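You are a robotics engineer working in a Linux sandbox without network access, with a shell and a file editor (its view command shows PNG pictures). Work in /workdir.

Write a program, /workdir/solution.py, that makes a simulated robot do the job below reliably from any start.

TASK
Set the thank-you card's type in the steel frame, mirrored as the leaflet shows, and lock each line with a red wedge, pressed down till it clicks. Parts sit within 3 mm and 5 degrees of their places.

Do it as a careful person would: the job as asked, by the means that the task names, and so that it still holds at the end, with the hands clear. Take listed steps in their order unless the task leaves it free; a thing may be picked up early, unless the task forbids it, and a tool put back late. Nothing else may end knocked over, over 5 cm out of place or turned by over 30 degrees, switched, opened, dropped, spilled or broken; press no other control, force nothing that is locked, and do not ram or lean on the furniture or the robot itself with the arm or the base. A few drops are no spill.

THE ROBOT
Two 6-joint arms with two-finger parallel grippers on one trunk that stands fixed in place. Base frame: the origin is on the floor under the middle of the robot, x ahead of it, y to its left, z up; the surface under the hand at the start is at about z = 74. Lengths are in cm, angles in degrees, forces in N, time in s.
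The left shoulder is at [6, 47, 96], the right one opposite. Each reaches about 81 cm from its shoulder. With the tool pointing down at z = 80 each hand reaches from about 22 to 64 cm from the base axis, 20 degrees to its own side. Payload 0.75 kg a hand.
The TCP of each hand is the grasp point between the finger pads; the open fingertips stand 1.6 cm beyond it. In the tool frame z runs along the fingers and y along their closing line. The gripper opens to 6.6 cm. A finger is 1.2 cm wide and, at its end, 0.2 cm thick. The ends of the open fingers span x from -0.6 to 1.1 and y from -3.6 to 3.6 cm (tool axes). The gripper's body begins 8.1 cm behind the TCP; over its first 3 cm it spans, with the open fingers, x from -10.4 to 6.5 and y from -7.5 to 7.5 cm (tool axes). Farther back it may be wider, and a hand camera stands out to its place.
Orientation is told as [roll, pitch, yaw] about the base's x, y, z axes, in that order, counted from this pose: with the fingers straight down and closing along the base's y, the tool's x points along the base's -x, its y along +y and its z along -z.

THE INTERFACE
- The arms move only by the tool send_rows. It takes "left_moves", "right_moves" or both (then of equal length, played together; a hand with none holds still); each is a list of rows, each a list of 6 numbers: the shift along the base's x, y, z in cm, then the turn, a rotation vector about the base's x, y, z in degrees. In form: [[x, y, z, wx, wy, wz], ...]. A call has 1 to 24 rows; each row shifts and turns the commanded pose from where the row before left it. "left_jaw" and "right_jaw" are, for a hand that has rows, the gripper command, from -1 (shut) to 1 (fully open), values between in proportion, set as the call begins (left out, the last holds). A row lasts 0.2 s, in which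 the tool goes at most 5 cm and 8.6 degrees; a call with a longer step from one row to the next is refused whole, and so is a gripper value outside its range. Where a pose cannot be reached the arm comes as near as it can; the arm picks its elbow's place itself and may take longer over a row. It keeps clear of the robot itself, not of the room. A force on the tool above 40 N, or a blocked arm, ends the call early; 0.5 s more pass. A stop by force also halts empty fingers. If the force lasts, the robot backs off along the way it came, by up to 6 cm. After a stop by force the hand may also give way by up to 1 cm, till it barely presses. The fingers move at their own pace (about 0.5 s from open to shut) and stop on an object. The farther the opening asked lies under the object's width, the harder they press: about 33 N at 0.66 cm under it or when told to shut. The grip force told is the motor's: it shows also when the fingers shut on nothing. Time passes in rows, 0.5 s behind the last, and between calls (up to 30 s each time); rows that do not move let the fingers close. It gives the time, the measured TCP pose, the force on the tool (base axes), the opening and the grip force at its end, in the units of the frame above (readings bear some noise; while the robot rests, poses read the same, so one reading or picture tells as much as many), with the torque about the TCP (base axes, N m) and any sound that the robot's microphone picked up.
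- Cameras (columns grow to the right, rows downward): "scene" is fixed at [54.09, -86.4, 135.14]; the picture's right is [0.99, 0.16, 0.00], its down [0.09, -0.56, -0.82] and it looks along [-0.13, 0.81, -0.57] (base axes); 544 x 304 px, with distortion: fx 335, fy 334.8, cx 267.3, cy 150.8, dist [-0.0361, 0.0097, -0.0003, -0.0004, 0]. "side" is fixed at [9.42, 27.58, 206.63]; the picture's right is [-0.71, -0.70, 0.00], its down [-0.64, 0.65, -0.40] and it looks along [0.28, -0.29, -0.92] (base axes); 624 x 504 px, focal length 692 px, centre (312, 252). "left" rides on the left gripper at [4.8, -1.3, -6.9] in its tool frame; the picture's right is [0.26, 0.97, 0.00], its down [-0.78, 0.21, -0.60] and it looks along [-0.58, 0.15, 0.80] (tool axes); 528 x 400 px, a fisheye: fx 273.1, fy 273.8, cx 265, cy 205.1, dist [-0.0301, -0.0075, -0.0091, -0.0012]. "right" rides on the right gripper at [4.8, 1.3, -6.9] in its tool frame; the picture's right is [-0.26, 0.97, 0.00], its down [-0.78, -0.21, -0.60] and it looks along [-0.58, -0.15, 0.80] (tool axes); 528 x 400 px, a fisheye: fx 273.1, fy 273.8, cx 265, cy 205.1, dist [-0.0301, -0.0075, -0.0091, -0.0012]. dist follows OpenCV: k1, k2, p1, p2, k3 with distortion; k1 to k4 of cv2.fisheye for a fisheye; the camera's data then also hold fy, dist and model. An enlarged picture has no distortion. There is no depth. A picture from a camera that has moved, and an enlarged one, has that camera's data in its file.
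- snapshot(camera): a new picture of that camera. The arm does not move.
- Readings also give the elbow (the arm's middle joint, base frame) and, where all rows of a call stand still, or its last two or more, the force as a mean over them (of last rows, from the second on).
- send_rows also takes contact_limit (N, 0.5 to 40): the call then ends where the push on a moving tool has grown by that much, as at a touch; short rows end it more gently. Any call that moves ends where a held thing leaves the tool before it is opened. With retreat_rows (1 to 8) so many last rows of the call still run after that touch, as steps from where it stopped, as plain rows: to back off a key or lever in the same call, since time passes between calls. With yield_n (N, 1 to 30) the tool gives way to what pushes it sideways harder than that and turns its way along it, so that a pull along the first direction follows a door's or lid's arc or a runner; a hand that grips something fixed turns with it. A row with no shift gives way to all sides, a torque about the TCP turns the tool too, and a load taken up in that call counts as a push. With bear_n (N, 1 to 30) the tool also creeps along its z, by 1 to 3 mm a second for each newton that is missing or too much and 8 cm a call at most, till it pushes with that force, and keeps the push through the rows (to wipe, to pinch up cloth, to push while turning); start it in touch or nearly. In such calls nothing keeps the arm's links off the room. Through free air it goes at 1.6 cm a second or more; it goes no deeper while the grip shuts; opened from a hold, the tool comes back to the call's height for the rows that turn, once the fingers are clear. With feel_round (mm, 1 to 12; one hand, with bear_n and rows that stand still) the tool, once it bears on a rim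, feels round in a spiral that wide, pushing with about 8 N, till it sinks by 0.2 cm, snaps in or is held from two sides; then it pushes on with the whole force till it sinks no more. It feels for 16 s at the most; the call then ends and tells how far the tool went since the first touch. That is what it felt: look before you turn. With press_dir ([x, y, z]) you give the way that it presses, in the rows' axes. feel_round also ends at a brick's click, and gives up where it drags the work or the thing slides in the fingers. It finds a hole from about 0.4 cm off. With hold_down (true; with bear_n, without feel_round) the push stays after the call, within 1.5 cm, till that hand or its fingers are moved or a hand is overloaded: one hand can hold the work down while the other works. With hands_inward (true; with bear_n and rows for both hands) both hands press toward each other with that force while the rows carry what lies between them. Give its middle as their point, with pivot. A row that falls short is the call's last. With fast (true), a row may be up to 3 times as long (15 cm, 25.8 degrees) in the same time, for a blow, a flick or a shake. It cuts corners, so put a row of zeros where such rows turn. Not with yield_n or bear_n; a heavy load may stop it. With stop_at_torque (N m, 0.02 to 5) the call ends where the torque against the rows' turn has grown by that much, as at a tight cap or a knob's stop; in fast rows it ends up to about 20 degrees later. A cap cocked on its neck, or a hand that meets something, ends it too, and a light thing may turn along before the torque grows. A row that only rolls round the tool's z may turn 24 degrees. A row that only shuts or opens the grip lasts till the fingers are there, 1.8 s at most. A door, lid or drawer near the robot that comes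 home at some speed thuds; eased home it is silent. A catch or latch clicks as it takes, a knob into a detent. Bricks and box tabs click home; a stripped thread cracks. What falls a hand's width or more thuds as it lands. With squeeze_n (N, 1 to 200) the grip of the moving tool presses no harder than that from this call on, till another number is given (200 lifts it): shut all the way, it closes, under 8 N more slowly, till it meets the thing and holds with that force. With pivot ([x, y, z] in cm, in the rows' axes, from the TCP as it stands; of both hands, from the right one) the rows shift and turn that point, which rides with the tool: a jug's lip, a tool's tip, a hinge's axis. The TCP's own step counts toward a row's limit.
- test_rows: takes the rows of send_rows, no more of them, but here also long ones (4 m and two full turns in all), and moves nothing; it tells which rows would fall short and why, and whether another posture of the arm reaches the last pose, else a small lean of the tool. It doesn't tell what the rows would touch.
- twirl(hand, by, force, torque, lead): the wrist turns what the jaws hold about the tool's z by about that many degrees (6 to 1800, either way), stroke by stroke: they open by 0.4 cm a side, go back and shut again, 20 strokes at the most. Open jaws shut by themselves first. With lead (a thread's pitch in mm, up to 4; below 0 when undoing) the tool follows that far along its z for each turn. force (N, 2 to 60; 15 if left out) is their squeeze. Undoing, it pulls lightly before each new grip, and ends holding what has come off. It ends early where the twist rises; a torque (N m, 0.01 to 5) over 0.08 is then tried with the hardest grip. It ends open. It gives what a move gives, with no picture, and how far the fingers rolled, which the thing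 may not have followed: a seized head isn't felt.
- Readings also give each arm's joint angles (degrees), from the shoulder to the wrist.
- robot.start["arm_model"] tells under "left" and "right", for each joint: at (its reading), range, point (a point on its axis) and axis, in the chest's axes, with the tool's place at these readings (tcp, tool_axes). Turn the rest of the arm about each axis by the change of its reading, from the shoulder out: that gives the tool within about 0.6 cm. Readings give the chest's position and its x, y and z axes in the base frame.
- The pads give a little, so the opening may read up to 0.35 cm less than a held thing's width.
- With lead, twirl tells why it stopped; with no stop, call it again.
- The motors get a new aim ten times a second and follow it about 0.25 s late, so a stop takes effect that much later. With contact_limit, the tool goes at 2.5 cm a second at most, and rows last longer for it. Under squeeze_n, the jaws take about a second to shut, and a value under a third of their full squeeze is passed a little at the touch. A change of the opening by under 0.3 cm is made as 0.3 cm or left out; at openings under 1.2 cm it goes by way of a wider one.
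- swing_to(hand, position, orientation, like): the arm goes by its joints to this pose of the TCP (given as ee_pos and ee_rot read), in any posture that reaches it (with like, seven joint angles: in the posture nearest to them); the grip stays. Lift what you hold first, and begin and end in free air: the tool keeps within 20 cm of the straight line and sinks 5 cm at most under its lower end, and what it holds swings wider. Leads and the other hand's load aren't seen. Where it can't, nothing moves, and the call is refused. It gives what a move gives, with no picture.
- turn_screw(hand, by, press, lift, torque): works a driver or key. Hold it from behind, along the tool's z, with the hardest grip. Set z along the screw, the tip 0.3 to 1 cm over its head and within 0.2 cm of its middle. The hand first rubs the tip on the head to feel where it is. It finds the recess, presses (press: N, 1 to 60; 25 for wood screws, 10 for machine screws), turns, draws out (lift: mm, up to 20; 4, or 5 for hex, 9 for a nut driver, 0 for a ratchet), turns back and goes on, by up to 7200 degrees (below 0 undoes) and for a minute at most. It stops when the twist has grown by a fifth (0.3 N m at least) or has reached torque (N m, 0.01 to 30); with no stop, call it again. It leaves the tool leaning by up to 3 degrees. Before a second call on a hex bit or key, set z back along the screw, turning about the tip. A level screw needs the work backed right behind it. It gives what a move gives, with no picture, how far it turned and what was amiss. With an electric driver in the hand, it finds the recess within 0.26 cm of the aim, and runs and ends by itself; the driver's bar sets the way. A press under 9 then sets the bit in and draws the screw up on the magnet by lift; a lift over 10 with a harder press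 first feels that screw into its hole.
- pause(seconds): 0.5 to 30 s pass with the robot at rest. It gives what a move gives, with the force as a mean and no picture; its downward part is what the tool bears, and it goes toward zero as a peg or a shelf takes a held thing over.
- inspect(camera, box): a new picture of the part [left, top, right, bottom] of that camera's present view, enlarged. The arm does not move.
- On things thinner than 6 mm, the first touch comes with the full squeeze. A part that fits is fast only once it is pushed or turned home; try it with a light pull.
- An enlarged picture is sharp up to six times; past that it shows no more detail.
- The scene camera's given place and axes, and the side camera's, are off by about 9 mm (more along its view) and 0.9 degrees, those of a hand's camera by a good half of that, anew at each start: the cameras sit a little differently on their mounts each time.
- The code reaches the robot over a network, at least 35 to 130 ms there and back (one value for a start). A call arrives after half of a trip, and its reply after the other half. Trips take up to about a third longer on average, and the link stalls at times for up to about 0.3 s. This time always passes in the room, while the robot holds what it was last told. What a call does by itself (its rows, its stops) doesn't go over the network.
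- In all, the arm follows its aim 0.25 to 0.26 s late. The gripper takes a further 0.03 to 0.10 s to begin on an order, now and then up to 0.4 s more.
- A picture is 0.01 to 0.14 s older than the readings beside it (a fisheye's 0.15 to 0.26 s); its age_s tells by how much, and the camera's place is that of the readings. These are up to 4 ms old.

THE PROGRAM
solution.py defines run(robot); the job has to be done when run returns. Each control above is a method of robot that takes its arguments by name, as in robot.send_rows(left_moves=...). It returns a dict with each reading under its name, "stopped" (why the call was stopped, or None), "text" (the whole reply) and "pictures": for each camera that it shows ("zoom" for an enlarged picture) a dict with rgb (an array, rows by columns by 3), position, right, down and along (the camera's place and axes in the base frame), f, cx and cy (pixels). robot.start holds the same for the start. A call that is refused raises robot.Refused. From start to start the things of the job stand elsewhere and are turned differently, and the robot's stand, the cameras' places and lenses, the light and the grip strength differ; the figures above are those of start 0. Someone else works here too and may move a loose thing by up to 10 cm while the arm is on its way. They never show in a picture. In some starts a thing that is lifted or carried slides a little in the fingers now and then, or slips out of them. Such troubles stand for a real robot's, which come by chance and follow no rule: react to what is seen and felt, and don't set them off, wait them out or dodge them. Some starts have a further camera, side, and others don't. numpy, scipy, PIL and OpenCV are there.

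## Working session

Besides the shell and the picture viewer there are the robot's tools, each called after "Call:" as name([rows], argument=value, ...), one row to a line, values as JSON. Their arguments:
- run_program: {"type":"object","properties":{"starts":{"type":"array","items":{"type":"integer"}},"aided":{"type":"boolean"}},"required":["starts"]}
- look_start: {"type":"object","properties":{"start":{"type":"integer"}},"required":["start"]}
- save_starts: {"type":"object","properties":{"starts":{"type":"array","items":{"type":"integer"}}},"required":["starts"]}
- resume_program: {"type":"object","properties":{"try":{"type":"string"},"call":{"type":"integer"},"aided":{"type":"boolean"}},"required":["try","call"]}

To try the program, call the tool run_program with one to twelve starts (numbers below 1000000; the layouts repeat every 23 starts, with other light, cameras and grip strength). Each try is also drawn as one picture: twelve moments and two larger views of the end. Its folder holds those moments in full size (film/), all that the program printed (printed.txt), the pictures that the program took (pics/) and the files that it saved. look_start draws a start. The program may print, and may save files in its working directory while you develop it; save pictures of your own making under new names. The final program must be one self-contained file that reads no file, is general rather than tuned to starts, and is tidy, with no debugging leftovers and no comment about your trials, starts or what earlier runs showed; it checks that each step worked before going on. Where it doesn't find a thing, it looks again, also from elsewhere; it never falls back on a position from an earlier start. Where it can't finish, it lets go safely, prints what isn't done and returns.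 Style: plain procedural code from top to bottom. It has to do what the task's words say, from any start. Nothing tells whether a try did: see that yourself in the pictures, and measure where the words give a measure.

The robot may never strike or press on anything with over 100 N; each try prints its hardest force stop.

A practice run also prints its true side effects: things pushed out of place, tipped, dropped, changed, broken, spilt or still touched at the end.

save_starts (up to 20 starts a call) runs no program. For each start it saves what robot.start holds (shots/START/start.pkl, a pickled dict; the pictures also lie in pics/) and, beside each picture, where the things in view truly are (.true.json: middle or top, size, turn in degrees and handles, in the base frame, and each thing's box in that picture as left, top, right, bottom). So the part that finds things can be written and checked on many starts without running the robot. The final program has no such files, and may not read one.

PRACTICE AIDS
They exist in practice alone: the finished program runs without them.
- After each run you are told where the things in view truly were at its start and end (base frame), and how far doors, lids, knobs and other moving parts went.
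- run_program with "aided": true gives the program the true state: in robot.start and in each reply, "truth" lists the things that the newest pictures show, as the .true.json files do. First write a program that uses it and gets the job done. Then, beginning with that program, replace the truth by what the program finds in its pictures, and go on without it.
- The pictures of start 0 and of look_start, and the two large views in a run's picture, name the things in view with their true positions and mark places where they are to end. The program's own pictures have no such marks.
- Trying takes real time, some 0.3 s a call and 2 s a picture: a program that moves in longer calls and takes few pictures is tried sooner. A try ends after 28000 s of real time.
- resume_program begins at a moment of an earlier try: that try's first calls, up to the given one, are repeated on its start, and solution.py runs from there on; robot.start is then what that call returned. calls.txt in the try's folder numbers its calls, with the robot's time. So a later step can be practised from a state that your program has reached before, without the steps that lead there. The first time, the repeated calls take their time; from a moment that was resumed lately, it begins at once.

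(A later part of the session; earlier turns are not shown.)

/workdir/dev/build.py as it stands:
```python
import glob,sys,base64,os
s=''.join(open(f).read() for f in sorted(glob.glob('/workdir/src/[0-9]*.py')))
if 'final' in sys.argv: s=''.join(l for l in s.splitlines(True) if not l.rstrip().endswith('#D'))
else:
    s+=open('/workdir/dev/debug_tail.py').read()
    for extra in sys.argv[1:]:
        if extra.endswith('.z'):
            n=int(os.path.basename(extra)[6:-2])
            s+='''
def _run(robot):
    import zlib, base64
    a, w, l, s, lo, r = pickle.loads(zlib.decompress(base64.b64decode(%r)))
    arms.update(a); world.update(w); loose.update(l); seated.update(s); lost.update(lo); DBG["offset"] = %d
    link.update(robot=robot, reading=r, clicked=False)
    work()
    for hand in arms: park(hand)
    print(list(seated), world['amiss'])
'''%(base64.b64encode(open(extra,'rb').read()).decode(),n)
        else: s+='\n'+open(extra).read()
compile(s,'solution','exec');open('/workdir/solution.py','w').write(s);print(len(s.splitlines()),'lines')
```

```bash
cd /workdir; cat src/5_looking.py
```

```text
# ------------------------------------------------------------------------------ learning the arms

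TABLE_COLOUR = (140, 155, 125)
GAZE = np.array([-.35, 0, .94])


def prepare(hand, picture, camera):
    rgb = np.float32(picture["rgb"] * arms[hand]["colour"])
    rows, columns = np.indices(rgb.shape[:2])
    hidden = np.hypot(columns - picture["cx"], rows - picture["cy"]) > .93 * picture["f"]
    hidden[:4] = hidden[-4:] = hidden[:, :4] = hidden[:, -4:] = True
    soft = cv2.GaussianBlur(rgb, (0, 0), 1)
    greyness = soft @ np.float32([400, -800, 400]) / (soft.sum(2) + 30)
    mixes = np.dstack([cv2.GaussianBlur(rgb @ MIXES.T, (0, 0), .7), greyness])
    return dict(picture, rgb=rgb, mixes=mixes, camera=camera, hidden=hidden)


def look(hand):
    """A new view from this hand, once it has come to rest, with the fingers marked as hidden."""
    note(link["robot"].pause(seconds=.6))
    view = prepare(hand, link["robot"].snapshot(camera=hand)["pictures"][hand], arms[hand]["mount"])
    view["rim"] = view["hidden"].copy()
    for side in (-1, 1):
        view["hidden"] |= cover(view, [finger_corners(opening_now(hand), side, z) for z in (1.6, -5.5)])
    view.update(hand=hand, joints=joints_now(hand), tool=tool_now(hand))
    view["camera"] = view["tool"] @ arms[hand]["mount"]
    note_view(view)  #D
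    return view


def look_at(hand, point, away=26, swing=0, twist=0, tilt=10):
    """A view of this point of the table, with the tool tilted outward as far as it has to be,
    or None where the arm cannot get such a view."""
    offset = np.asarray(point) - SHOULDER[hand][:2]
    bearing = np.degrees(np.arctan2(offset[1], offset[0]))
    for more in range(0, 45, 5):
        tool = spin(z=bearing + swing) @ spin(y=180 - tilt - more) @ spin(z=twist)
        tool[:3, 3] = (*point, TABLE) - apply(tool, arms[hand]["mount"][:3, 3] + away * GAZE)
        if strain(hand, tool) < .7 and lowest(hand, tool) > 6:
            travel(hand, tool, **jaw(hand, FULL_OPENING))
            return look(hand)
    return None


def meet_arm(hand):
    """Sets up an arm's record from the start's readings."""
    picture = link["robot"].start["pictures"][hand]
    camera = pose(picture["position"])
    axes = np.array([picture[key] for key in ("right", "down", "along")]).T
    camera[:3, :3] = Rotation.from_matrix(axes).as_matrix()
    arms[hand] = {"errors": np.zeros(15), "mount": inv(read_tool(hand)) @ camera, "colour": np.ones(3),
                  "aim": joints_now(hand), "trail": np.zeros(6), "opening": FULL_OPENING,
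                  "held": None, "parked": False}


def find_mount(hand):
    """Finds the camera's colour cast from the table, and its true place from the fingertips."""
    arm = arms[hand]
    tips = np.concatenate([loft(*(finger_corners(FULL_OPENING, side, z) for z in (1.6, -2.4)), DARK, step=.15)
                           for side in (-1, 1)])
    guesses = [pose(arm["mount"][:3, :3] @ guess[:3, 3])
               for guess in around(np.eye(4), (0, .6, -.6), (0, .6, -.6), (0, 1.3, -1.3))]
    for x, y in ((32, .6), (40, .75), (34, .3)):
        arm["colour"] = np.ones(3)
        picture = look_at(hand, (x, y * SHOULDER[hand][1]), 18)
        if picture:
            arm["colour"] = TABLE_COLOUR / np.median(picture["rgb"][20:130, 120:400], (0, 1))
            where, share = best_fit(prepare(hand, picture, arm["mount"]), tips[tips[:, 2] > -2.3], guesses,
                                    (1, 1, 1, .4, .4, .4), .9, reaches=(16, 12, 8, 6, 4, 3, 2, 2))
            say("mount", hand, share, difference(where, np.eye(4)))  #D
            if share > .75:
                arm["mount"] = inv(where) @ arm["mount"]
                return
    raise Trouble(f"the {hand} camera does not show the fingertips")


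def solve_errors(sightings):
    """Finds the arms' errors and the frame's pose that agree best with all sightings of it."""
    usual = np.tile([2, 1, 1, 4, 2, 4, .4, .4, .6, .15, .15, .15, .4, .4, .1], 2)

    def misses(figures):
        errors = dict(zip(arms, figures[3:].reshape(2, 15)))
        result = [figures[3:] / usual]
        for view, frame_from_tool in sightings:
            seen = true_tool(view["hand"], view["joints"], errors[view["hand"]]) @ frame_from_tool
            result.append(difference(seen, on_table(*figures[:3])) / (.12, .12, .15, .4, .4, .25))
        return np.concatenate(result)

    start = np.r_[world["frame"][:2, 3], heading(world["frame"]), *(arm["errors"] for arm in arms.values())]
    figures = least_squares(misses, start, loss="soft_l1", max_nfev=25).x
    world["frame"] = on_table(*figures[:3])
    for arm, errors in zip(arms.values(), figures[3:].reshape(2, 15)):
        arm["errors"] = errors
    link["misses"] = misses(figures)[30:].reshape(-1, 6) * (.12, .12, .15, .4, .4, .25)  #D
    return np.mean(np.abs(misses(figures)[30:]))


def calibrate():
    """Finds the frame, and looks at it from many postures to learn where the tools truly are."""
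    for arm in arms.values():
        arm["errors"] = np.zeros(15)
    for point in itertools.product((52, 38, 64), (-8, -28, 8)):
        view = look_at("right", point, 33)
        if view:
            world["frame"], share = find_frame(view)
            say("frame", share, world["frame"][:3, 3], heading(world["frame"]))  #D
            if share > .6:
                break
    else:
        raise Trouble("the frame was not found")
    sightings, misfit = [], np.inf
    postures = ((27, 0, 0, 10), (21, 25, 0, 25), (21, -25, -50, 15), (22, 0, 60, 20), (24, 0, 120, 25),
                (22, 0, -110, 25))
    for hand, inward in (("right", 1), ("left", -1)):
        for away, swing, twist, tilt in postures:
            view = look_at(hand, world["frame"][:2, 3], away, inward * swing, inward * twist, tilt)
            if not view:
                continue
            guesses = around(world["frame"], (0, .7, -.7), (0, .7, -.7))
            where, share = max(find_frame(view), best_fit(view, FRAME_SHAPE, guesses, (2, 2, 2, 3, 3, 4)),
                               key=lambda result: result[1])
            where, share = fit(view, FRAME_SHAPE, where, (2, 2, 2, 4, 4, 4), reaches=(4, 3, 2, 2))
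            note_fit(view, "frame", where, share)  #D
            if share > .65 and abs(heading(inv(where) @ world["frame"])) < 30:
                sightings.append((view, inv(view["tool"]) @ where))
                misfit = solve_errors(sightings)
        if sum(view["hand"] == hand for view, _ in sightings) < 2:
            raise Trouble(f"the {hand} camera shows the frame too poorly")
    say("calibrated", len(sightings), misfit, world["frame"][:3, 3], heading(world["frame"]), "\n", link["misses"], "\n", arms["left"]["errors"], "\n", arms["right"]["errors"])  #D
    if misfit > 2:
        raise Trouble("the views of the frame do not agree")
    for view, _ in sightings:
        view["camera"] = true_tool(view["hand"], view["joints"]) @ arms[view["hand"]]["mount"]
        scan(view)


# ------------------------------------------------------------------------------ keeping track

HELD = (.4, .4, .4, 2, 2, 2)
NEAR = (.5, .5, .3, .5, .5, 2)


def place_of(name):
    """Where the part belongs, in the frame's axes."""
    y, line = next((y, line) for y, line in LINES.items() if name in line)
    before = sum(WIDTH[other] for other in line[:line.index(name)])
    return pose((SLOT_LENGTH / 2 - before - WIDTH[name] / 2, y, FLOOR))


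def known_parts():
    return {**loose, **{name: world["frame"] @ where for name, where in seated.items()}}


def obstacles(but=None):
    """The frame and the parts as boxes: the pose of each one's middle, and its half sizes."""
    length, depth = FRAME_LENGTH / 2, FRAME_DEPTH / 2
    pieces = [(0, 0, length, depth, FLOOR), (0, 0, length, 1, FRAME_HEIGHT), (0, depth + 1.5, 4.5, 1.6, FRAME_HEIGHT)]
    for side in (-1, 1):
        pieces += [(0, side * (depth - RAIL / 2), length, RAIL / 2, FRAME_HEIGHT),
                   (side * (length - RAIL / 2), 0, RAIL / 2, depth, FRAME_HEIGHT)]
    return ([(world["frame"] @ pose((x, y, top / 2)), (*half, top / 2)) for x, y, *half, top in pieces]
            + [(where @ middle_of(name), size_of(name) / 2) for name, where in known_parts().items() if name != but])


def gap_to(boxes, points):
    """Each point's distance from the nearest box; inside one it is negative."""
    beyond = np.array([np.abs((points - where[:3, 3]) @ where[:3, :3]) - half for where, half in boxes])
    return (norm(np.maximum(beyond, 0), axis=2) + np.minimum(beyond.max(2), 0)).min(0)


def on_frame(where):
    x, y, _ = apply(inv(world["frame"]), where[:3, 3])
    return abs(x) < FRAME_LENGTH / 2 + .9 and abs(y) < FRAME_DEPTH / 2 + .9


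def lose(name, where):
    loose.pop(name, None)
    lost[name] = where


def scan(view):
    """Notes the upright loose parts and the bare table that this view shows."""
    colours = colour_maps(view)
    world["bare"] |= from_above(view, colours, 0, 55)[..., 2] > .5
    world["seen"] |= ~np.isnan(from_above(view, colours, FACE_HEIGHT, 42)[..., 0])
    taken = [*seated, *(arm["held"][0] for arm in arms.values() if arm["held"])]
    for _, name, where in sorted(find_blocks(view, colours) + find_wedges(view, colours), key=lambda entry: entry[0]):
        if name in WEDGES:
            gaps = {other: distance(loose[other], where) if other in loose else 2.5 for other in WEDGES}
            name = min(WEDGES, key=lambda other: (other in taken, gaps[other]))
            if name in lost:
                continue  # one view does not tell whether a wedge has toppled
        if name not in taken and not on_frame(where):
            for other in [other for other in loose if other != name and distance(loose[other], where) < 1.5]:
                say("RELABEL", other, name, where[:3, 3])  #D
                del loose[other]
            loose[name] = where


def fallen_poses(view, name):
    """Poses at which the part, lying in any way and on anything, fits this view: the best first."""
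    colour = np.ascontiguousarray(colour_maps(view)[..., int(name in WEDGES)])
    for other, where in known_parts().items():
        if fit(view, TOPS[other] if other in seated else shape_seen(view, other, where), where, NEAR)[1] > .7:
            colour[cover(view, body(other, where))] = 0
    boxes, spots, found = obstacles(), [], []
    for height in (1.3, 2, 2.8, 3.5, 4.2):
        filled = cv2.blur(np.nan_to_num(from_above(view, colour, height)), (13, 13))[::5, ::5]
        points = np.c_[GRID[::5, ::5].reshape(-1, 2), np.full(filled.size, TABLE + height)]
        room = np.minimum(gap_to(boxes, points), height)
        likely = (filled.ravel() > .3) & (room > .8) & (room < 1.9) & (points[:, 0] > PLATFORM_X + 3)
        spots += [(fill - norm(point - lost[name][:3, 3]) / 40, point)
                  for fill, point in zip(filled.ravel()[likely], points[likely])]
    for _ in range(8):
        if not spots:
            break
        point = max(spots, key=lambda spot: spot[0])[1]
        spots = [spot for spot in spots if norm(spot[1] - point) > 1.6]
        for face, yaw in itertools.product(FACES, range(0, 360, 30)):
            guess = pose(point, (0, 0, yaw)) @ face.T @ inv(middle_of(name))
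            found.append(weigh([view], name, guess, (1, 1, .5, 8, 8, 20), (8, 6, 4, 3, 2)))
    return sorted((entry for entry in found if entry[1] > .55), key=lambda entry: -entry[0])


def weigh(views, name, where, doubt, reaches=(4, 3, 2, 2)):
    """Fits a part to each view in turn. Gives by how many points more of its outline fits than
    does not, the share that fits, and the last pose."""
    count = good = 0
    for view in views:
        shape = shape_seen(view, name, where)
        where, share = fit(view, shape, where, doubt, reaches=reaches)
        seen = len(outline(view, shape, where, view["hidden"])[0])
        count, good = count + seen, good + share * seen
    return 2 * good - count, good / max(count, 1), where


def examine(view, name):
    """If the view shows something like the fallen part, looks at that from all sides."""
    hand, guesses, views = view["hand"], fallen_poses(view, name), []
    if not guesses:
        return
    point = (guesses[0][2] @ middle_of(name))[:2, 3]
    for twist, tilt in ((110, 20), (-110, 20), (0, 30), (0, 0)):
        view = look_at(hand, point, 19, 0, twist, tilt)
        if view:
            views.append(view)
            scan(view)
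            if name in loose:
                return
    guesses = guesses[:8] + [guess for view in views for guess in fallen_poses(view, name)[:8]]
    flips = [middle_of(name) @ spin(*turn) @ inv(middle_of(name)) for turn in np.r_[np.zeros((1, 3)), 180 * np.eye(3)]]
    refined = [weigh(views * 2, name, where, (.4, .4, .4, 5, 5, 5), (6, 4, 3, 2))[2] for _, _, where in guesses]
    _, share, where = max((weigh(views, name, where @ flip, (.15, .15, .1, .7, .7, .7))
                           for where in refined for flip in flips), key=lambda entry: entry[0])
    say("EXAMINED", name, share, where[:3, 3], where[:3, 2], heading(where @ underside(name, where)))  #D
    for view in views: note_fit(view, name, where, share)  #D
    if share > .62:
        loose[name] = where


def search(names, near):
    """Looks over the table, from near a given place outward, until these parts are found."""
    points = list(itertools.product((32, 44, 55, 66), range(-50, 41, 11)))
    world["seen"][:] = False

    def hand_for(point):
        return "left" if point[1] > 0 else "right"

    def promise(point):
        unseen = 1 - world["seen"][norm(GRID - point, axis=2) < 9].mean()
        return unseen - norm(point - near[:2, 3]) / 45 - .3 * arms[hand_for(point)]["parked"]

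    while points and any(name not in loose for name in names):
        point = max(points, key=promise)
        points.remove(point)
        view = look_at(hand_for(point), point)
        if view:
            scan(view)
            for name in names:
                if name in lost and name not in loose:
                    examine(view, name)


def locate(name):
    search([name], lost.get(name, world["frame"]))
    if name not in loose:
        raise Trouble(f"{name} was not found")
    return loose[name]


def centred(name, grip):
    """The part's pose in the tool's axes once the fingers have turned and slid it between them."""
    axis = np.argmax(np.abs(grip[1, :3]))
    across = grip[:3, axis] * np.sign(grip[1, axis])
    middle = (grip @ middle_of(name))[:3, 3]
    return pose(middle * (1, 0, 1), np.degrees(np.cross(across, (0, 1, 0)))) @ pose(-middle) @ grip


def measure_held(view):
    """Finds how the part sits in the fingers, and marks it as hiding what is behind it."""
    arm = arms[view["hand"]]
    name, grip = arm["held"]
    shape, best = shape_seen(view, name, view["tool"] @ grip), (.5, None)
    for start, tipped in itertools.product((centred(name, grip), grip), (0, 15, -15)):
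        if best[0] < .8:
            guesses = [view["tool"] @ moved(guess, np.array([0, 0, 0, 0, tipped, 0]))
                       for guess in around(start, (0, .5, -.5, 1, -1), (0,), (0, .5, -.4, 1.1))]
            where, share = best_fit(view, shape, guesses, HELD, .8, hidden=view["rim"], reaches=(10, 8, 6, 4, 3, 2, 2))
            slid = difference(inv(view["tool"]) @ where, start)
            share -= np.interp(norm(slid[:3]), (.25, .85), (0, .12)) + max(0, abs(slid[4]) - 3) / 60
            best = max(best, (share, where), key=lambda entry: entry[0])
    where = best[1]
    if where is None or opening_now(view["hand"]) < 1.5:
        raise Trouble(f"{name} is not seen in the fingers")
    note_fit(view, name, where, best[0], view["rim"])  #D
    say("held", name, best[0], difference(inv(view["tool"]) @ where, grip))  #D
    arm["held"] = name, inv(view["tool"]) @ where
    view["hidden"] |= cover(view, body(name, where))
    return where


def fit_frame(view, guesses, doubt):
    """The frame's pose by its own edges and by the type in it, and the share of them that fits."""
    hidden = view["hidden"].copy()
    for name, where in seated.items():
        hidden |= cover(view, body(name, guesses[0] @ where), 5)
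    edges = FRAME_SHAPE[outline(view, FRAME_SHAPE, guesses[0], hidden)[0]]
    pairs = [placed(GLYPHS[name], where) for name, where in seated.items() if name in GLYPHS]
    shape = np.concatenate([edges, *(glyph[np.arange(len(glyph)) % 4 < 2] for glyph in pairs)])
    where, share = best_fit(view, shape, guesses, doubt, .75, reaches=(10, 8, 6, 4, 3, 2, 2))
    note_fit(view, "frame", where, share, shape=shape)  #D
    say("frame", share, difference(where, world["frame"]))  #D
    return where, share


def measure_frame(view):
    """Finds the frame anew, near where it was or else anywhere in the view."""
    where, share = fit_frame(view, around(world["frame"], (0, .5, -.5), (0, .5, -.5)), NEAR)
    if share < .5:
        where, share = max((where, share), fit_frame(view, spot_frame(view), (2, 2, .4, .5, .5, 8)),
                           key=lambda result: result[1])
    if share < .4:
        raise Trouble("the frame is not where it was")
    world["frame"] = level(where)
    return where


def frame_views():
    """Views of the whole frame from one side after another, each with the frame's pose in it."""
    for away, twist in ((26, 25), (24, 80), (24, -50), (34, 0)):
        view = look_at("right", apply(world["frame"], (0, 2, 0))[:2], away, 0, twist)
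        if view:
            with suppress(Trouble):
                frame = measure_frame(view)
                scan(view)
                yield view, frame


def look_at_frame():
    if not next(frame_views(), None):
        raise Trouble("the frame was not found")


def sits_well(view, frame, name, slack):
    """Whether the view shows the part down in its place, or at most slack along the line from it."""
    place = frame @ place_of(name)
    where, share = best_fit(view, TOPS[name], [place @ pose((x, 0, 0)) for x in (0, -.4)], (.4, .3, .3, 1, 1, 3))
    top = inv(place) @ where @ pose((0, 0, size_of(name)[2]))
    off = np.abs(difference(top, pose((0, 0, size_of(name)[2]))))
    say("sits", name, share, difference(top, pose((0, 0, size_of(name)[2]))))  #D
    return share > .6 and (off < (slack, .3, .45, 5, 5, 5)).all()


def misplaced(names, slack):
    """Those of these parts that no view of the frame shows in their places."""
    for view, frame in frame_views():
        names = [name for name in names if not sits_well(view, frame, name, slack)]
        if not names:
            break
    return names
```

```bash
cd /workdir; cat src/6_planning.py src/8_run.py
```

```text
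# ------------------------------------------------------------------------------ planning

HOVER = 3.5
SETTING_TILT, SETTING_OPENING = 25, PART_LENGTH + 1.4
DRAG_BEARING = -150


def grip_pose(height, yaw=0, tilt=0, roll=0, back=0):
    """The tool's pose, in a thing's axes, with the fingertips at this height. With no yaw they
    close along the thing's y; a positive tilt lifts the camera; back grips nearer to the hand."""
    return (spin(z=yaw) @ pose((back * np.sign(tilt), 0, height), (0, tilt, 0)) @ spin(x=roll)
            @ spin(y=180) @ pose((-.15, 0, -1.6)))


def setting_grip(name):
    return grip_pose(1.85 if name in WEDGES else 1.1, 0, SETTING_TILT)


def crowding(hand, tool, opening, boxes):
    """Nothing where the hand has room, more where it is close to things, infinite where it has none."""
    points, radii = hand_points(hand, opening)
    points = apply(tool, points)
    gap = (np.minimum(gap_to(boxes, points), points[:, 2] - TABLE + .2) - radii).min()
    return np.inf if gap < .05 else 4 * max(0, .6 - gap)


def effort(hand, tool, opening, boxes, limit=np.inf):
    """How hard it is for the hand to come down to this pose; infinite where that passes the limit."""
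    cost = strain(hand, tool)
    if cost < limit:
        cost = max(cost, strain(hand, raised(tool, HOVER)))
    return cost + crowding(hand, tool, opening, boxes) if cost < limit else np.inf


def grips(name):
    """All ways to take a loose part as it lies, as (cost, hand, grip, opening), the easiest first."""
    where, boxes, result = loose[name], obstacles(name), []
    base = underside(name, where)
    size = np.abs(size_of(name) @ base[:3, :3])
    slants = [(0, 0), *itertools.product((15, -15), (0, 12, -12)), (0, 12), (0, -12), (28, 0), (-28, 0)]
    for hand, quarter, tilt, (askew, roll), back in itertools.product(
            arms, range(4), (0, 15, -15, 25, -25, 35, -32, -38, -44, -49), slants, (0, .6)):
        if (back or roll or abs(askew) > 20) and tilt > -30:
            continue
        grip = base @ grip_pose(size[2] - 1.2, 90 * quarter + askew, tilt, roll, back)
        opening = round(size[1 - quarter % 2] + 1.5 + abs(askew) / 25 + abs(roll) / 30, 1)
        cost = abs(tilt) / 30 + abs(askew) / 9 + abs(roll) / 7 + back * 1.5 + effort(hand, where @ grip, opening, boxes)
        if cost < np.inf:
            result.append((cost, hand, grip, opening))
    return sorted(result, key=lambda entry: entry[0])


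def facings(name, where):
    return [where, where @ spin(z=180)] if name in SYMMETRIC else [where]


def setting_effort(name, where, boxes):
    """How hard it is for the right hand to take the part as it has to for setting it."""
    return effort("right", where @ setting_grip(name), SETTING_OPENING, boxes) if lean(where) < 30 else np.inf


def dock_pose():
    """The nearest place to draw the frame to, at which the right hand reaches all of it with ease."""
    way = apply(spin(z=DRAG_BEARING), (1, 0, 0))
    for length in range(25):
        dock = pose(length * way) @ world["frame"]
        if all(joints_for("right", dock @ place_of(name) @ setting_grip(name))[1] < 52 for name in WEDGES):
            break
    return dock


def lane(start, end):
    """The boxes that the frame sweeps on its way from start to end."""
    return [(moved(start, difference(end, start) * share) @ pose((0, 1.5, 0)),
             (FRAME_LENGTH / 2, FRAME_DEPTH / 2 + 1.5, 5)) for share in np.linspace(0, 1, 6)]


def in_lane(end, margin):
    boxes = lane(world["frame"], end)
    return [name for name, where in loose.items() if gap_to(boxes, body(name, where)).min() < margin]


def free_spots(name):
    """Points of bare table that are clear of the other parts and of the frame's ways."""
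    points = np.array([(x, y, TABLE + 1) for x in np.arange(29, 52, 2.) for y in np.arange(-46, 33, 2.)])
    bare = world["bare"] | (norm(GRID - loose[name][:2, 3], axis=2) < 5) if name in loose else world["bare"]
    share = cv2.blur(np.float32(bare), (37, 37))[tuple(np.int32((points[:, :2] - GRID[0, 0]) / CELL).T)]
    lanes = lane(world["home"], world["dock"]) + lane(world["frame"], world["dock"])
    return points[(share > .93) & (gap_to(obstacles(name), points) > 4.2) & (gap_to(lanes, points) > 4.6), :2]


def handy_places(name, where, spots):
    """Places, as (cost, pose), for the part lying as it does, where the hands have more choice."""
    flat, result = laid(name, where), []
    for spot, yaw in itertools.product(spots, (0, 45, -45, 90, -90)):
        reach = min(norm(spot - shoulder[:2]) for shoulder in SHOULDER.values())
        place = pose((*spot, 0), (0, 0, yaw)) @ pose((*-flat[:2, 3], 0)) @ flat
        result.append((abs(reach - 45) / 10 + abs(spot[1]) / 20, place))
    return result


def ready_places(name, spots):
    """Places, as (cost, pose), from which the right hand can take the part for setting."""
    boxes, result = obstacles(name), []
    for spot, yaw in itertools.product(spots, (0, 15, -15, 30)):
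        place = on_table(*spot, heading(world["dock"]) + yaw)
        cost = setting_effort(name, place, boxes) + abs(yaw) / 40 + distance(place, world["dock"]) / 30
        result += [(cost, facing) for facing in facings(name, place) if cost < 2.5]
    return result


def tipping_places(name, spots):
    """Places, as (cost, pose), at which a toppled part stands on an edge, ready to tip over
    toward its foot."""
    flat, result = laid(name, loose[name]), []
    flat = inv(flat @ underside(name, flat)) @ flat
    for axis, angle in itertools.product(np.r_[np.eye(3)[:2], -np.eye(3)[:2]], (78, 68)):
        tipped = pose(turn=angle * axis) @ flat
        if lean(tipped) < lean(flat) - 45:
            tipped = pose(-(tipped @ middle_of(name))[:3, 3] * (1, 1, 0) - (0, 0, body(name, tipped)[:, 2].min())) @ tipped
            result += [((78 - angle) / 10 + abs(norm(spot - SHOULDER["right"][:2]) - 42) / 10, on_table(*spot, yaw) @ tipped)
                       for spot in spots[::max(1, len(spots) // 16)] for yaw in range(0, 360, 30)]
    return result


def plan_move(name):
    """A grip and a new place that bring the part nearer to being set: (hand, grip, opening, place)."""
    boxes, spots, choices = obstacles(name), free_spots(name), grips(name)
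    if lean(laid(name, loose[name])) < 45:
        places, detour, choices = ready_places(name, spots), 4, choices[:14]
    else:
        places, detour, choices = tipping_places(name, spots), 8, choices[:60]
    places += [(cost + detour, place) for cost, place in handy_places(name, loose[name], spots)]
    places.sort(key=lambda entry: entry[0])
    best, plan = np.inf, None
    for grip_cost, hand, grip, opening in choices:
        for place_cost, place in places:
            cost = grip_cost + place_cost
            if cost >= best:
                break
            if abs((place @ grip)[2, 1] - (laid(name, loose[name]) @ grip)[2, 1]) < .25:
                cost += effort(hand, place @ grip, opening, boxes, best - cost)
                if cost < best:
                    best, plan = cost, (hand, grip, opening, place)
    if plan is None:
        raise Trouble(f"no hand can take {name}")
    say("plan", name, best, plan[0], "grip", heading(plan[1] @ spin(y=180)), 180 - lean(loose[name] @ plan[1]), "to", plan[3][:2, 3], heading(plan[3]), lean(plan[3]), 180 - lean(plan[3] @ plan[1]))  #D
    return plan


# ------------------------------------------------------------------------------ the job


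def put_aside(hand):
    """Sets the held part on the nearest free spot that the hand reaches."""
    name, grip = arms[hand]["held"]
    where, boxes = held_pose(hand), obstacles()
    places = [(effort(hand, place @ inv(grip), arms[hand]["opening"], boxes) + distance(place, where) / 20, place)
              for _, place in handy_places(name, where, free_spots(name))]
    cost, place = min(places, key=lambda entry: entry[0], default=(np.inf, None))
    if cost == np.inf:
        raise Trouble(f"there is no spot for {name}")
    put_down(hand, place)


def free_hand(hand):
    """Leaves the hand empty and clear of things, whatever it was doing."""
    note(link["robot"].pause(seconds=1))
    relax(hand)
    if arms[hand]["held"]:
        name = arms[hand]["held"][0]
        if opening_now(hand) < 1.5:
            say("LOST", name, held_pose(hand)[:3, 3])  #D
            lose(name, held_pose(hand))
        elif name in WEDGES and link["clicked"] and distance(held_pose(hand), world["frame"] @ place_of(name)) < 1.5:
            seated[name] = place_of(name)
        elif name not in seated:
            return put_aside(hand)
    let_go(hand)


def recover():
    for hand in arms:
        for _ in range(4):
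            if not arms[hand]["parked"]:
                try:
                    free_hand(hand)
                    break
                except Trouble as trouble:
                    say("TROUBLE in recover", trouble)  #D
                    print(f"While freeing the {hand} hand: {trouble}.")


def persist(step, *arguments):
    """Tries a step till it works, and tells whether it did."""
    for _ in range(6):
        try:
            step(*arguments)
            return True
        except Trouble as trouble:
            say("TROUBLE", step.__name__, arguments, trouble)  #D
            print(f"Trouble: {trouble}.")
            recover()
    return False


def get_ready():
    """Learns the cameras and the arms, and finds the frame and the parts."""
    for hand in arms:
        find_mount(hand)
    calibrate()
    search(list(WIDTH), world["frame"])
    check_truth()  #D
    world.update(home=world["frame"], dock=dock_pose())
    say("dock", world["dock"][:2, 3])  #D


def set_next(name):
    checkpoint()  #D
    if name not in seated:
        set_part(name)


def set_line(blocks):
    """Sets a line's blocks in their order and checks them; from a misplaced one on, it begins again."""
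    for name in blocks:
        if not persist(set_next, name):
            return
    wrong = misplaced(blocks, .7)
    if wrong:
        for name in blocks[blocks.index(wrong[0]):]:
            loose[name] = world["frame"] @ seated.pop(name)
        raise Trouble(f"{wrong[0]} is not in its place")


def check_result():
    world["amiss"] = misplaced(list(seated), .3)


def work():
    if seated or persist(dock_frame):
        for *blocks, _ in LINES.values():
            persist(set_line, blocks)
        for *blocks, wedge in LINES.values():
            if all(name in seated for name in blocks):
                persist(set_next, wedge)
    checkpoint()  #D
    persist(return_frame)
    persist(check_result)


def run(robot):
    for record in (arms, world, loose, lost, seated):
        record.clear()
    link.update(robot=robot, reading=robot.start, clicked=False)
    world.update(bare=np.zeros(GRID.shape[:2], bool), seen=np.zeros(GRID.shape[:2], bool), amiss=[])
    for hand in SHOULDER:
        meet_arm(hand)
    if persist(get_ready):
        work()
    for hand in arms:
        persist(park, hand)
    undone = [name for line in LINES.values() for name in line if name not in seated or name in world["amiss"]]
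    print("Not done: " + ", ".join(undone) + "." if undone else "The type is set and both lines are locked.")
```

```bash
cd /workdir; cat src/7_skills.py; cat dev/debug_tail.py; cat dev/x_drop.py; cat dev/sum.py
```

```text
# ------------------------------------------------------------------------------ handling parts


def sight(hand, name, where):
    """Finds the part anew from right above where it should be."""
    view = look(hand)
    flat = norm(difference(where, laid(name, where))[2:] * (4, 1, 1, 1)) < 4
    guesses = around(where, (0, .7, -.7), (0, .7, -.7), (0,), (0,), (0,), (0, 20, -20))
    doubt = (1, 1, .4, .3, .3, 10) if flat else (1, 1, .4, 3, 3, 6)
    seen, share = best_fit(view, shape_seen(view, name, where), guesses, doubt, reaches=(12, 9, 6, 4, 3, 2, 2))
    note_fit(view, name, seen, share)  #D
    say("take", name, share, difference(seen, where))  #D
    if share < (.7 if flat else .5):
        lose(name, where)
        scan(view)
        raise Trouble(f"{name} is not where it was")
    loose[name] = seen
    scan(view)
    if name not in loose or distance(loose[name], seen) > 1.5:
        raise Trouble(f"another part lies where {name} was")
    if name not in SYMMETRIC and norm(difference(loose[name], seen)[3:]) > 90:
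        raise Trouble(f"{name} lies the other way round")
    loose[name] = seen
    return seen


def take(hand, name, where, grip, opening):
    """Picks a loose part up."""
    travel(hand, raised(where @ grip, HOVER), **jaw(hand, opening))
    for _ in range(2):
        before, where = where, sight(hand, name, where)
        if distance(where, before) > .5 and effort(hand, where @ grip, opening, obstacles(name)) == np.inf:
            raise Trouble(f"{name} needs another grip")
        if distance(where, before) < 1:
            break
        glide(hand, raised(where @ grip, HOVER))
    goal = where @ grip
    glide(hand, raised(goal, 1.8), raised(goal, 1.6), pace=1, rest=1)
    settle(hand, raised(goal, 1.6), .3, 2, 2)
    glide(hand, raised(goal, .1), pace=.6, rest=1)
    miss = settle(hand, goal, .2, 2, 3)
    say("at grip", difference(tool_now(hand), goal))  #D
    if miss > .5:
        raise Trouble(f"the fingers did not get down beside {name}")
    grip = inv(tool_now(hand)) @ where
    if not 1.7 < shut(hand) < opening - .6:
        raise Trouble(f"the fingers missed {name}")
    say("shut", opening_now(hand), opening)  #D
    arms[hand]["held"] = name, grip
    del loose[name]


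def held_pose(hand):
    return tool_now(hand) @ arms[hand]["held"][1]


def tool_for(hand, where):
    """The tool's pose that puts the held part there."""
    return where @ inv(arms[hand]["held"][1])


def put_down(hand, place):
    """Sets the held part on the table, after a look at the spot."""
    name = arms[hand]["held"][0]
    travel(hand, tool_for(hand, raised(place, HOVER)))
    view = look(hand)
    with suppress(Trouble):
        measure_held(view)
    scan(view)
    goal = tool_for(hand, place)
    if gap_to(obstacles(), body(name, place)).min() > .8:
        glide(hand, raised(goal, .9), rest=1)
        glide(hand, raised(goal, -.6), pace=.4, touching=True)
    say("put", difference(tool_now(hand), goal))  #D
    if difference(tool_now(hand), goal)[2] > 1.1:
        world["bare"][norm(GRID - place[:2, 3], axis=2) < 3] = False
        raise Trouble(f"there is no room for {name} on that spot")
    where = laid(name, held_pose(hand))
    let_go(hand)
    if lean(place @ underside(name, place)) > 5:
        lose(name, where)
    else:
        loose[name] = where


def move_part(name):
    where = locate(name)
    hand, grip, opening, place = plan_move(name)
    take(hand, name, where, grip, opening)
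    put_down(hand, place)


def fetch(name):
    """Gets the part into the right hand, held as it has to be for setting it."""
    for _ in range(7):
        where = min(facings(name, locate(name)), key=lambda where: setting_effort(name, where, obstacles(name)))
        if setting_effort(name, where, obstacles(name)) < 2.5:
            return take("right", name, where, setting_grip(name), SETTING_OPENING)
        move_part(name)
    raise Trouble(f"{name} could not be brought within reach")


# ------------------------------------------------------------------------------ setting type


def slot_pose(place, along, across, up, roll=0):
    """The right tool's pose that holds its part this far from its place."""
    return tool_for("right", place @ pose((along, across, up), (roll, 0, 0)))


def close_up(place, *rest):
    """Slides the held part along the line till it meets the part before it."""
    along = .35
    for _ in range(2):
        glide("right", slot_pose(place, along, *rest), pace=.25, touching=True)
        short = -(inv(place) @ held_pose("right"))[0, 3]
        report("slid", place)  #D
        if short < .06:
            break
        along += min(short + .1, .4)


def lower_in(place, wedge):
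    """The part goes in rolled a little, so that its near edge dips into the slot and the slot's
    wall guides it. A block is closed up once it is down, a wedge before."""
    ready = slot_pose(place, -.8, .3, 1.45, 5)
    glide("right", slot_pose(place, -.8, .3, 3.2), raised(ready, .5), ready, pace=.8, rest=1)
    settle("right", ready, .15, .5, 5)
    report("ready", place)  #D
    along, dip = (0, .4) if wedge else (-.8, .7)
    if wedge:
        close_up(place, .3, 1.35, 5)
    glide("right", slot_pose(place, along, .3, dip, 5), pace=.25, touching=True)
    report("down", place)  #D
    glide("right", slot_pose(place, along, -.3, dip - .1, 5), pace=.15, touching=True)
    report("wall", place)  #D
    glide("right", slot_pose(place, along, -.2, .2, 2), slot_pose(place, along, 0, -.25), pace=.2, touching=True)
    report("floor", place)  #D
    if not wedge:
        close_up(place, 0, -.25)
        bear("right", tool_now("right"), (0, 0, -5))
        report("borne", place)  #D
    relax("right")


def press_till_click():
    """Presses the held wedge down harder and harder."""
    tool = tool_now("right")
    with suppress(Trouble):
        for force in range(12, 45, 4):
            if not link["clicked"]:
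                bear("right", tool, (0, 0, -force))
                say("press", force, difference(tool_now("right"), tool), link["reading"]["right_contact_force"], link["clicked"])  #D
    relax("right")


def insert(name):
    """Puts the held part in its place; a wedge is pressed till it clicks."""
    wedge, link["clicked"] = name in WEDGES, False
    for _ in range(3):
        travel("right", slot_pose(world["frame"] @ place_of(name), 2, 0, 3.8))
        view = look("right")
        measure_held(view)
        lower_in(measure_frame(view) @ place_of(name), wedge)
        view = look("right")
        where = measure_held(view)
        off = inv(measure_frame(view) @ place_of(name)) @ where
        say("IN", name, difference(off, np.eye(4)), link["clicked"])  #D
        down = off[2, 3] < (.75 if wedge else .55) and abs(off[1, 3]) < .25 and lean(off) < 6
        if down and wedge:
            press_till_click()
        if link["clicked"] if wedge else down:
            return
        glide("right", raised(tool_now("right"), 3.2), pace=.5)
    raise Trouble(f"{name} does not go into its place")


def set_part(name):
    """Fetches a part, sets it, and checks that it stays."""
    for other in [other for other in loose if other != name and on_frame(loose[other])]:
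        move_part(other)
    fetch(name)
    insert(name)
    seated[name] = place_of(name)
    let_go("right")
    if name not in WEDGES:
        view = look("right")
        if not sits_well(view, measure_frame(view), name, .6) and misplaced([name], .6):
            lose(name, world["frame"] @ seated.pop(name))
            raise Trouble(f"{name} did not stay in its place")


# ------------------------------------------------------------------------------ moving the frame


def shove(goal, contact):
    """With the hand on the frame at this pose in its axes, slides the frame to the goal."""
    way = goal[:3, 3] - world["frame"][:3, 3]
    way /= norm(way)
    path = straight("right", [goal @ contact], .7)
    try:
        follow("right", [bearing_on("right", q, min(k + 1, 3) * 3.5 * way) for k, q in enumerate(path)], touching=True)
    finally:
        say("shove", difference(tool_now("right"), goal @ contact), link["reading"]["right_contact_force"])  #D
        world["frame"] = pose((tool_now("right") - goal @ contact)[:3, 3] @ way * way) @ goal
    relax("right")


def draw_frame(goal):
    """Pinches the frame's near rail, where the line of its way crosses, and draws it to the goal."""
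    way, y = apply(inv(world["frame"]), goal[:3, 3]), RAIL / 2 - FRAME_DEPTH / 2
    contact = pose((np.clip(way[0] / min(way[1], -.1) * y, -5, 5), y, 0)) @ grip_pose(FLOOR + .35, 0, 15)
    before = world["frame"]
    travel("right", raised(before @ contact, 3), **jaw("right", 3.6))
    tool = measure_frame(look("right")) @ contact
    if distance(world["frame"], before) > 1.5:
        raise Trouble("the frame has moved")
    glide("right", raised(tool, .2), pace=.8, rest=1)
    if settle("right", tool, .2, 2, 3) > .6 or not 1 < shut("right") < 2.2:
        raise Trouble("the fingers missed the frame's rail")
    say("rail", opening_now("right"))  #D
    shove(pose(goal[:3, 3] * (1, 1, 0) + world["frame"][:3, 3] * (0, 0, 1), (0, 0, heading(goal))), contact)
    let_go("right")


def dock_frame():
    """Clears the frame's way, and draws it to where the right hand reaches all of it."""
    for _ in range(15):
        checkpoint()  #D
        if not in_lane(world["dock"], 2):
            look_at_frame()
            say("docked?", difference(world["frame"], world["dock"]))  #D
            if distance(world["frame"], world["dock"]) < 1.5 and abs(heading(inv(world["dock"]) @ world["frame"])) < 8:
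                return
        blocking = in_lane(world["dock"], 2)
        if blocking:
            move_part(blocking[0])
        else:
            draw_frame(world["dock"])
    raise Trouble("the frame could not be drawn within reach")


def push_frame(axis, length):
    """Pushes the frame along one of its axes, with the open fingertips against the middle of a side."""
    way = np.sign(length) * np.eye(3)[axis]
    goal = world["frame"] @ pose(abs(length) * way)
    yaw = np.degrees(np.arctan2(way[1], way[0]))
    side = pose(-((FRAME_LENGTH, FRAME_DEPTH)[axis] / 2 + .55) * way)
    contact = side @ (grip_pose(.65, yaw, -20) if axis else grip_pose(.65, yaw + 180, 15))
    before = world["frame"] @ pose(-way) @ contact
    if in_lane(goal, .5) or effort("right", before, FULL_OPENING, obstacles()) + strain("right", goal @ contact) == np.inf:
        return
    travel("right", raised(before, HOVER), **jaw("right", FULL_OPENING))
    glide("right", raised(before, .2), pace=.8, rest=1)
    settle("right", before, .25, 2, 3)
    glide("right", world["frame"] @ contact, pace=.5, touching=True)
    shove(goal, contact)
    glide("right", pose(-world["frame"][:3, :3] @ way) @ tool_now("right"))
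    look_at_frame()


def return_frame():
    """Pushes the frame back to about where it stood."""
    look_at_frame()
    for axis in (0, 1, 0, 1):
        length = apply(inv(world["frame"]), world["home"][:3, 3])[axis]
        if distance(world["frame"], world["home"]) > 3 and (-length, length)[axis] > 1.2:
            push_frame(axis, length - axis)
    say("home", difference(world["frame"], world["home"]))  #D




import pickle, time, traceback
np.set_printoptions(precision=2, suppress=True, linewidth=200)
DBG = {"views": [], "calls": [], "t0": time.time(), "truth": {}, "lines": []}
def say(*a):
    line = "%4.0f #%d v%d " % (link["reading"]["time"], DBG.get("offset", 0) + len(DBG["calls"]), len(DBG["views"]) - 1) + " ".join("%.2f" % x if isinstance(x, (float, np.floating)) else str(x) for x in a)
    DBG["lines"].append(line)
def note_view(view):
    view["index"] = len(DBG["views"])
    d = {k: view[k] for k in ("f", "fy", "cx", "cy", "dist", "camera", "tool", "joints", "hand")}
    d.update(png=cv2.imencode(".png", DBG["pic"])[1], colour=arms[view["hand"]]["colour"], mount=arms[view["hand"]]["mount"], opening=opening_now(view["hand"]), held=arms[view["hand"]]["held"], fits=[], truth=DBG.get("seen"), call=len(DBG["calls"]),
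             loose=dict(loose), seated=dict(seated), frame=world.get("frame"))
    DBG["views"].append(d)
def note_fit(view, name, where, share, hidden=None, shape=None):
    if shape is not None: DBG["views"][view["index"]]["shape"] = np.float32(shape)
    DBG["views"][view["index"]]["fits"].append((name, where, share, np.packbits(view["hidden"] if hidden is None else hidden)))
def report(tag, place):
    say("  ", tag, difference(inv(place) @ held_pose("right"), np.eye(4)), link["reading"]["right_contact_force"])
def check_truth():
    for n, p in loose.items():
        t = DBG["truth"].get(n.lower())
        say("  part", n, p[:3, 3], heading(p), "" if t is None else (p[:2, 3] - t["centre"][:2], t["yaw"]))
class Spy:
    def __init__(self, robot): self.robot = robot; self.start = robot.start; self.Refused = robot.Refused
    def __getattr__(self, name):
        def call(**kw):
            r = getattr(self.robot, name)(**kw)
            if name == "snapshot":
                DBG["pic"] = r["pictures"][kw["camera"]]["rgb"]; DBG["seen"] = r.get("truth")
                try:
                    for t in (r.get("truth") or []): DBG["truth"][t["name"].replace("letter ", "").replace(" block", "")] = t
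                except Exception: pass
            DBG["calls"].append((name, kw, {k: v for k, v in r.items() if k not in ("pictures", "truth", "arm_model")}, {h: (a["aim"], a["trail"]) for h, a in arms.items()}))
            return r
        return call
_run = run
def run(robot):
    try: _run(Spy(robot))
    except Exception: DBG["lines"].append(traceback.format_exc()); print(traceback.format_exc()[-600:])
    finally:
        open("log.txt", "w").write("\n".join(DBG["lines"]) + "\n")
        pickle.dump({k: DBG[k] for k in ("views", "calls")}, open("log.pkl", "wb"))
        print("calls", len(DBG["calls"]), "views", len(DBG["views"]), "real %.0f" % (time.time() - DBG["t0"]), "sim", link["reading"]["time"], "troubles", sum("TROUBLE" in l for l in DBG["lines"]))
def checkpoint():
    import zlib
    n = DBG.get("offset", 0) + len(DBG["calls"])
    if n != DBG.get("last_cp"):
        DBG["last_cp"] = n
        open("state_%d.z" % n, "wb").write(zlib.compress(pickle.dumps((arms, world, loose, seated, lost, {k: v for k, v in link["reading"].items() if k not in ("pictures", "arm_model", "truth")}))))
        say("checkpoint", n)
# test only: lets go of carried parts in awkward ways
_travel = travel
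DROP = {"rng": None, "done": set()}
def travel(hand, goal, **options):
    held = arms[hand]["held"]
    if DROP["rng"] is None: DROP["rng"] = np.random.default_rng(int(abs(link["robot"].start["left_ee_pos"][1]) * 1000))
    rng = DROP["rng"]
    if held and "dock" in world and held[0] not in DROP["done"] and distance(world["frame"], world["dock"]) < 2 and rng.random() < .7:
        name, grip = held
        DROP["done"].add(name)
        kind = rng.choice(KINDS)
        start = held_pose(hand); end = goal @ grip
        for _ in range(60):
            if kind == "hover": tool = goal; break
            share = rng.uniform(.15, .95)
            where = moved(start, difference(end, start) * np.r_[share, share, 0, 0, 0, share])
            tool = where @ inv(grip)
            if kind == "tilt":
                m = where @ middle_of(name)
                tool = moved(m, np.r_[0, 0, 0, tool[:3, 1] * rng.choice([-1, 1]) * rng.uniform(45, 85)]) @ inv(m) @ tool
            tool = raised(tool, max(0, rng.uniform(4.8, 6.5) - lowest(hand, tool)))
            if strain(hand, tool) < 2: break
        _travel(hand, tool, **options)
        send(hand, [np.zeros(6)] * 3, **{hand + "_jaw": float(2 * (opening_now(hand) + 1.2) / 6.6 - 1)})
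        shut(hand)
        say("DROPPED", name, kind, held_pose(hand)[:3, 3])
        raise Trouble("injected drop")
    _travel(hand, goal, **options)
KINDS = ["hover", "level", "tilt", "tilt"]
_locate = locate
def locate(name):
    had = name in loose
    where = _locate(name)
    if not had:
        c = (where @ middle_of(name))[:3, 3]
        ts = sorted(DBG["seen"] or [], key=lambda t: norm(t["centre"] - c))
        if ts: say("FOUND", name, c, "lean", lean(where), "truth", ts[0]["name"], ts[0]["centre"], ts[0].get("tilt"))
    return where
import sys,glob,re,numpy as np
np.set_printoptions(precision=2,suppress=True,linewidth=200)
def vec(l):
    m=re.search(r'\[([^\]]*)\]',l);return np.array(m.group(1).replace(',',' ').split(),float)
for r in sorted(f for a in sys.argv[1:] for f in glob.glob('/workdir/runs/%s*'%a)):
    try: lines=open(r+'/log.txt').read().splitlines()
    except Exception: print(r,'no log');continue
    print('==',r.split('/')[-1]);sh={};forces=[];last=0;plans=0
    for l in lines:
        w=l.split()
        if len(w)<4: continue
        if 'Trouble' in l or 'Error' in l: print('   ',l[:150]);continue
        if not w[1].startswith('#'): continue
        k=w[3];show=False
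        if k in('take','held','frame'):
            s=float(re.search(r' (-?\d\.\d\d) \[',l).group(1));sh.setdefault(k,[]).append(s);v=vec(l)
            if len(v)==6: show=s<(.5 if k=='frame' else .62) or abs(v[:3]).max()>(.9 if k!='held' else .35) or abs(v[3:]).max()>5
        elif k=='IN': v=vec(l);show=abs(v[:3]).max()>.3
        elif k=='sits':
            s=float(re.search(r' (-?\d\.\d\d) \[',l).group(1));sh.setdefault(k,[]).append(s);v=vec(l);show=s<.68 or abs(v[:3]).max()>.3 or abs(v[3:]).max()>3
        elif k=='press': last=w[4]
        elif k=='HEARD':
            if 'snap' in l: forces.append(last);last=0
            else: show=True
        elif k=='plan': plans+=1;show=float(re.search(r' (\d+\.\d\d) ',l).group(1))>4
        elif k in('at','put'): show=abs(vec(l)[:3]).max()>.5
        elif k in ('ready','down','wall','floor','slid','borne','docked?','checkpoint','part','shut','dock','shove','rail','mount'): pass
        else: show=True
        if show: print('  ',l[:150])
    print('   min shares',{k:min(v) for k,v in sh.items()},'snap after',forces,'moves',plans)
```

```bash
cd /workdir; python3 dev/build.py final; awk 'length>120{print FILENAME": "FNR": "length}' solution.py; python3 -m pyflakes solution.py 2>&1 | head; python3 - <<'E'
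import ast,re,collections
s=open('/workdir/solution.py').read()
t=ast.parse(s)
names=collections.Counter(n.id for n in ast.walk(t) if isinstance(n,ast.Name))
defs=[n.name for n in t.body if isinstance(n,(ast.FunctionDef,ast.ClassDef))]
print('unused defs',[d for d in defs if names[d]==0])
top=[x.id for n in t.body if isinstance(n,ast.Assign) for tg in n.targets for x in ast.walk(tg) if isinstance(x,ast.Name)]
print('unused consts',[d for d in top if names[d]<2])
for f in ast.walk(t):
    if isinstance(f,ast.FunctionDef):
        st=collections.Counter(n.id for n in ast.walk(f) if isinstance(n,ast.Name) and isinstance(n.ctx,ast.Store))
        ld={n.id for n in ast.walk(f) if isinstance(n,ast.Name) and isinstance(n.ctx,ast.Load)}
        u=[k for k in st if k not in ld and k!='_']+[a.arg for a in f.args.args if a.arg not in ld]
        if u: print(f.name,u)
E
grep -n "Mixes\|MIXES\|DARK\|PAPER\|GREY" solution.py; ls runs | tail -20; du -sh runs; df -h /workdir | tail -1
```

```text
1573 lines
solution.py: 1184: 123
solution.py: 1185: 125
solution.py: 1447: 123
python3.13: No module named pyflakes
unused defs ['run']
unused consts []
find_wedges ['count']
116:WARM, COOL, DARK, PAPER, RED, GREY = range(6)
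117:MIXES = np.float32([[1, -.6, -.4], [-1, .2, .6], [-.5, -.5, 0], [0, -1.5, .7], [.8, -1.2, .4]])
223:    [loft(*(rectangle(FRAME_LENGTH, FRAME_DEPTH, z) for z in (FLOOR, FRAME_HEIGHT)), GREY, step=.4)]
224:    + [loft(*(rectangle(SLOT_LENGTH, SLOT_WIDTH, z, y=y) for z in (FLOOR, FRAME_HEIGHT)), PAPER, True, .4)
710:    mixes = np.dstack([cv2.GaussianBlur(rgb @ MIXES.T, (0, 0), .7), greyness])
754:    tips = np.concatenate([loft(*(finger_corners(FULL_OPENING, side, z) for z in (1.6, -2.4)), DARK, step=.15)
015_start0
016_start1
016_start14
016_start15
016_start8
017_start13
017_start17
017_start2
017_start21
017_start3
017_start4
018_start0
019_start12
019_start15
019_start17
019_start6
020_start10
020_start11
020_start16
020_start7
1.9G	runs
/dev/vda        252G  3.8G   78G   5% /
```

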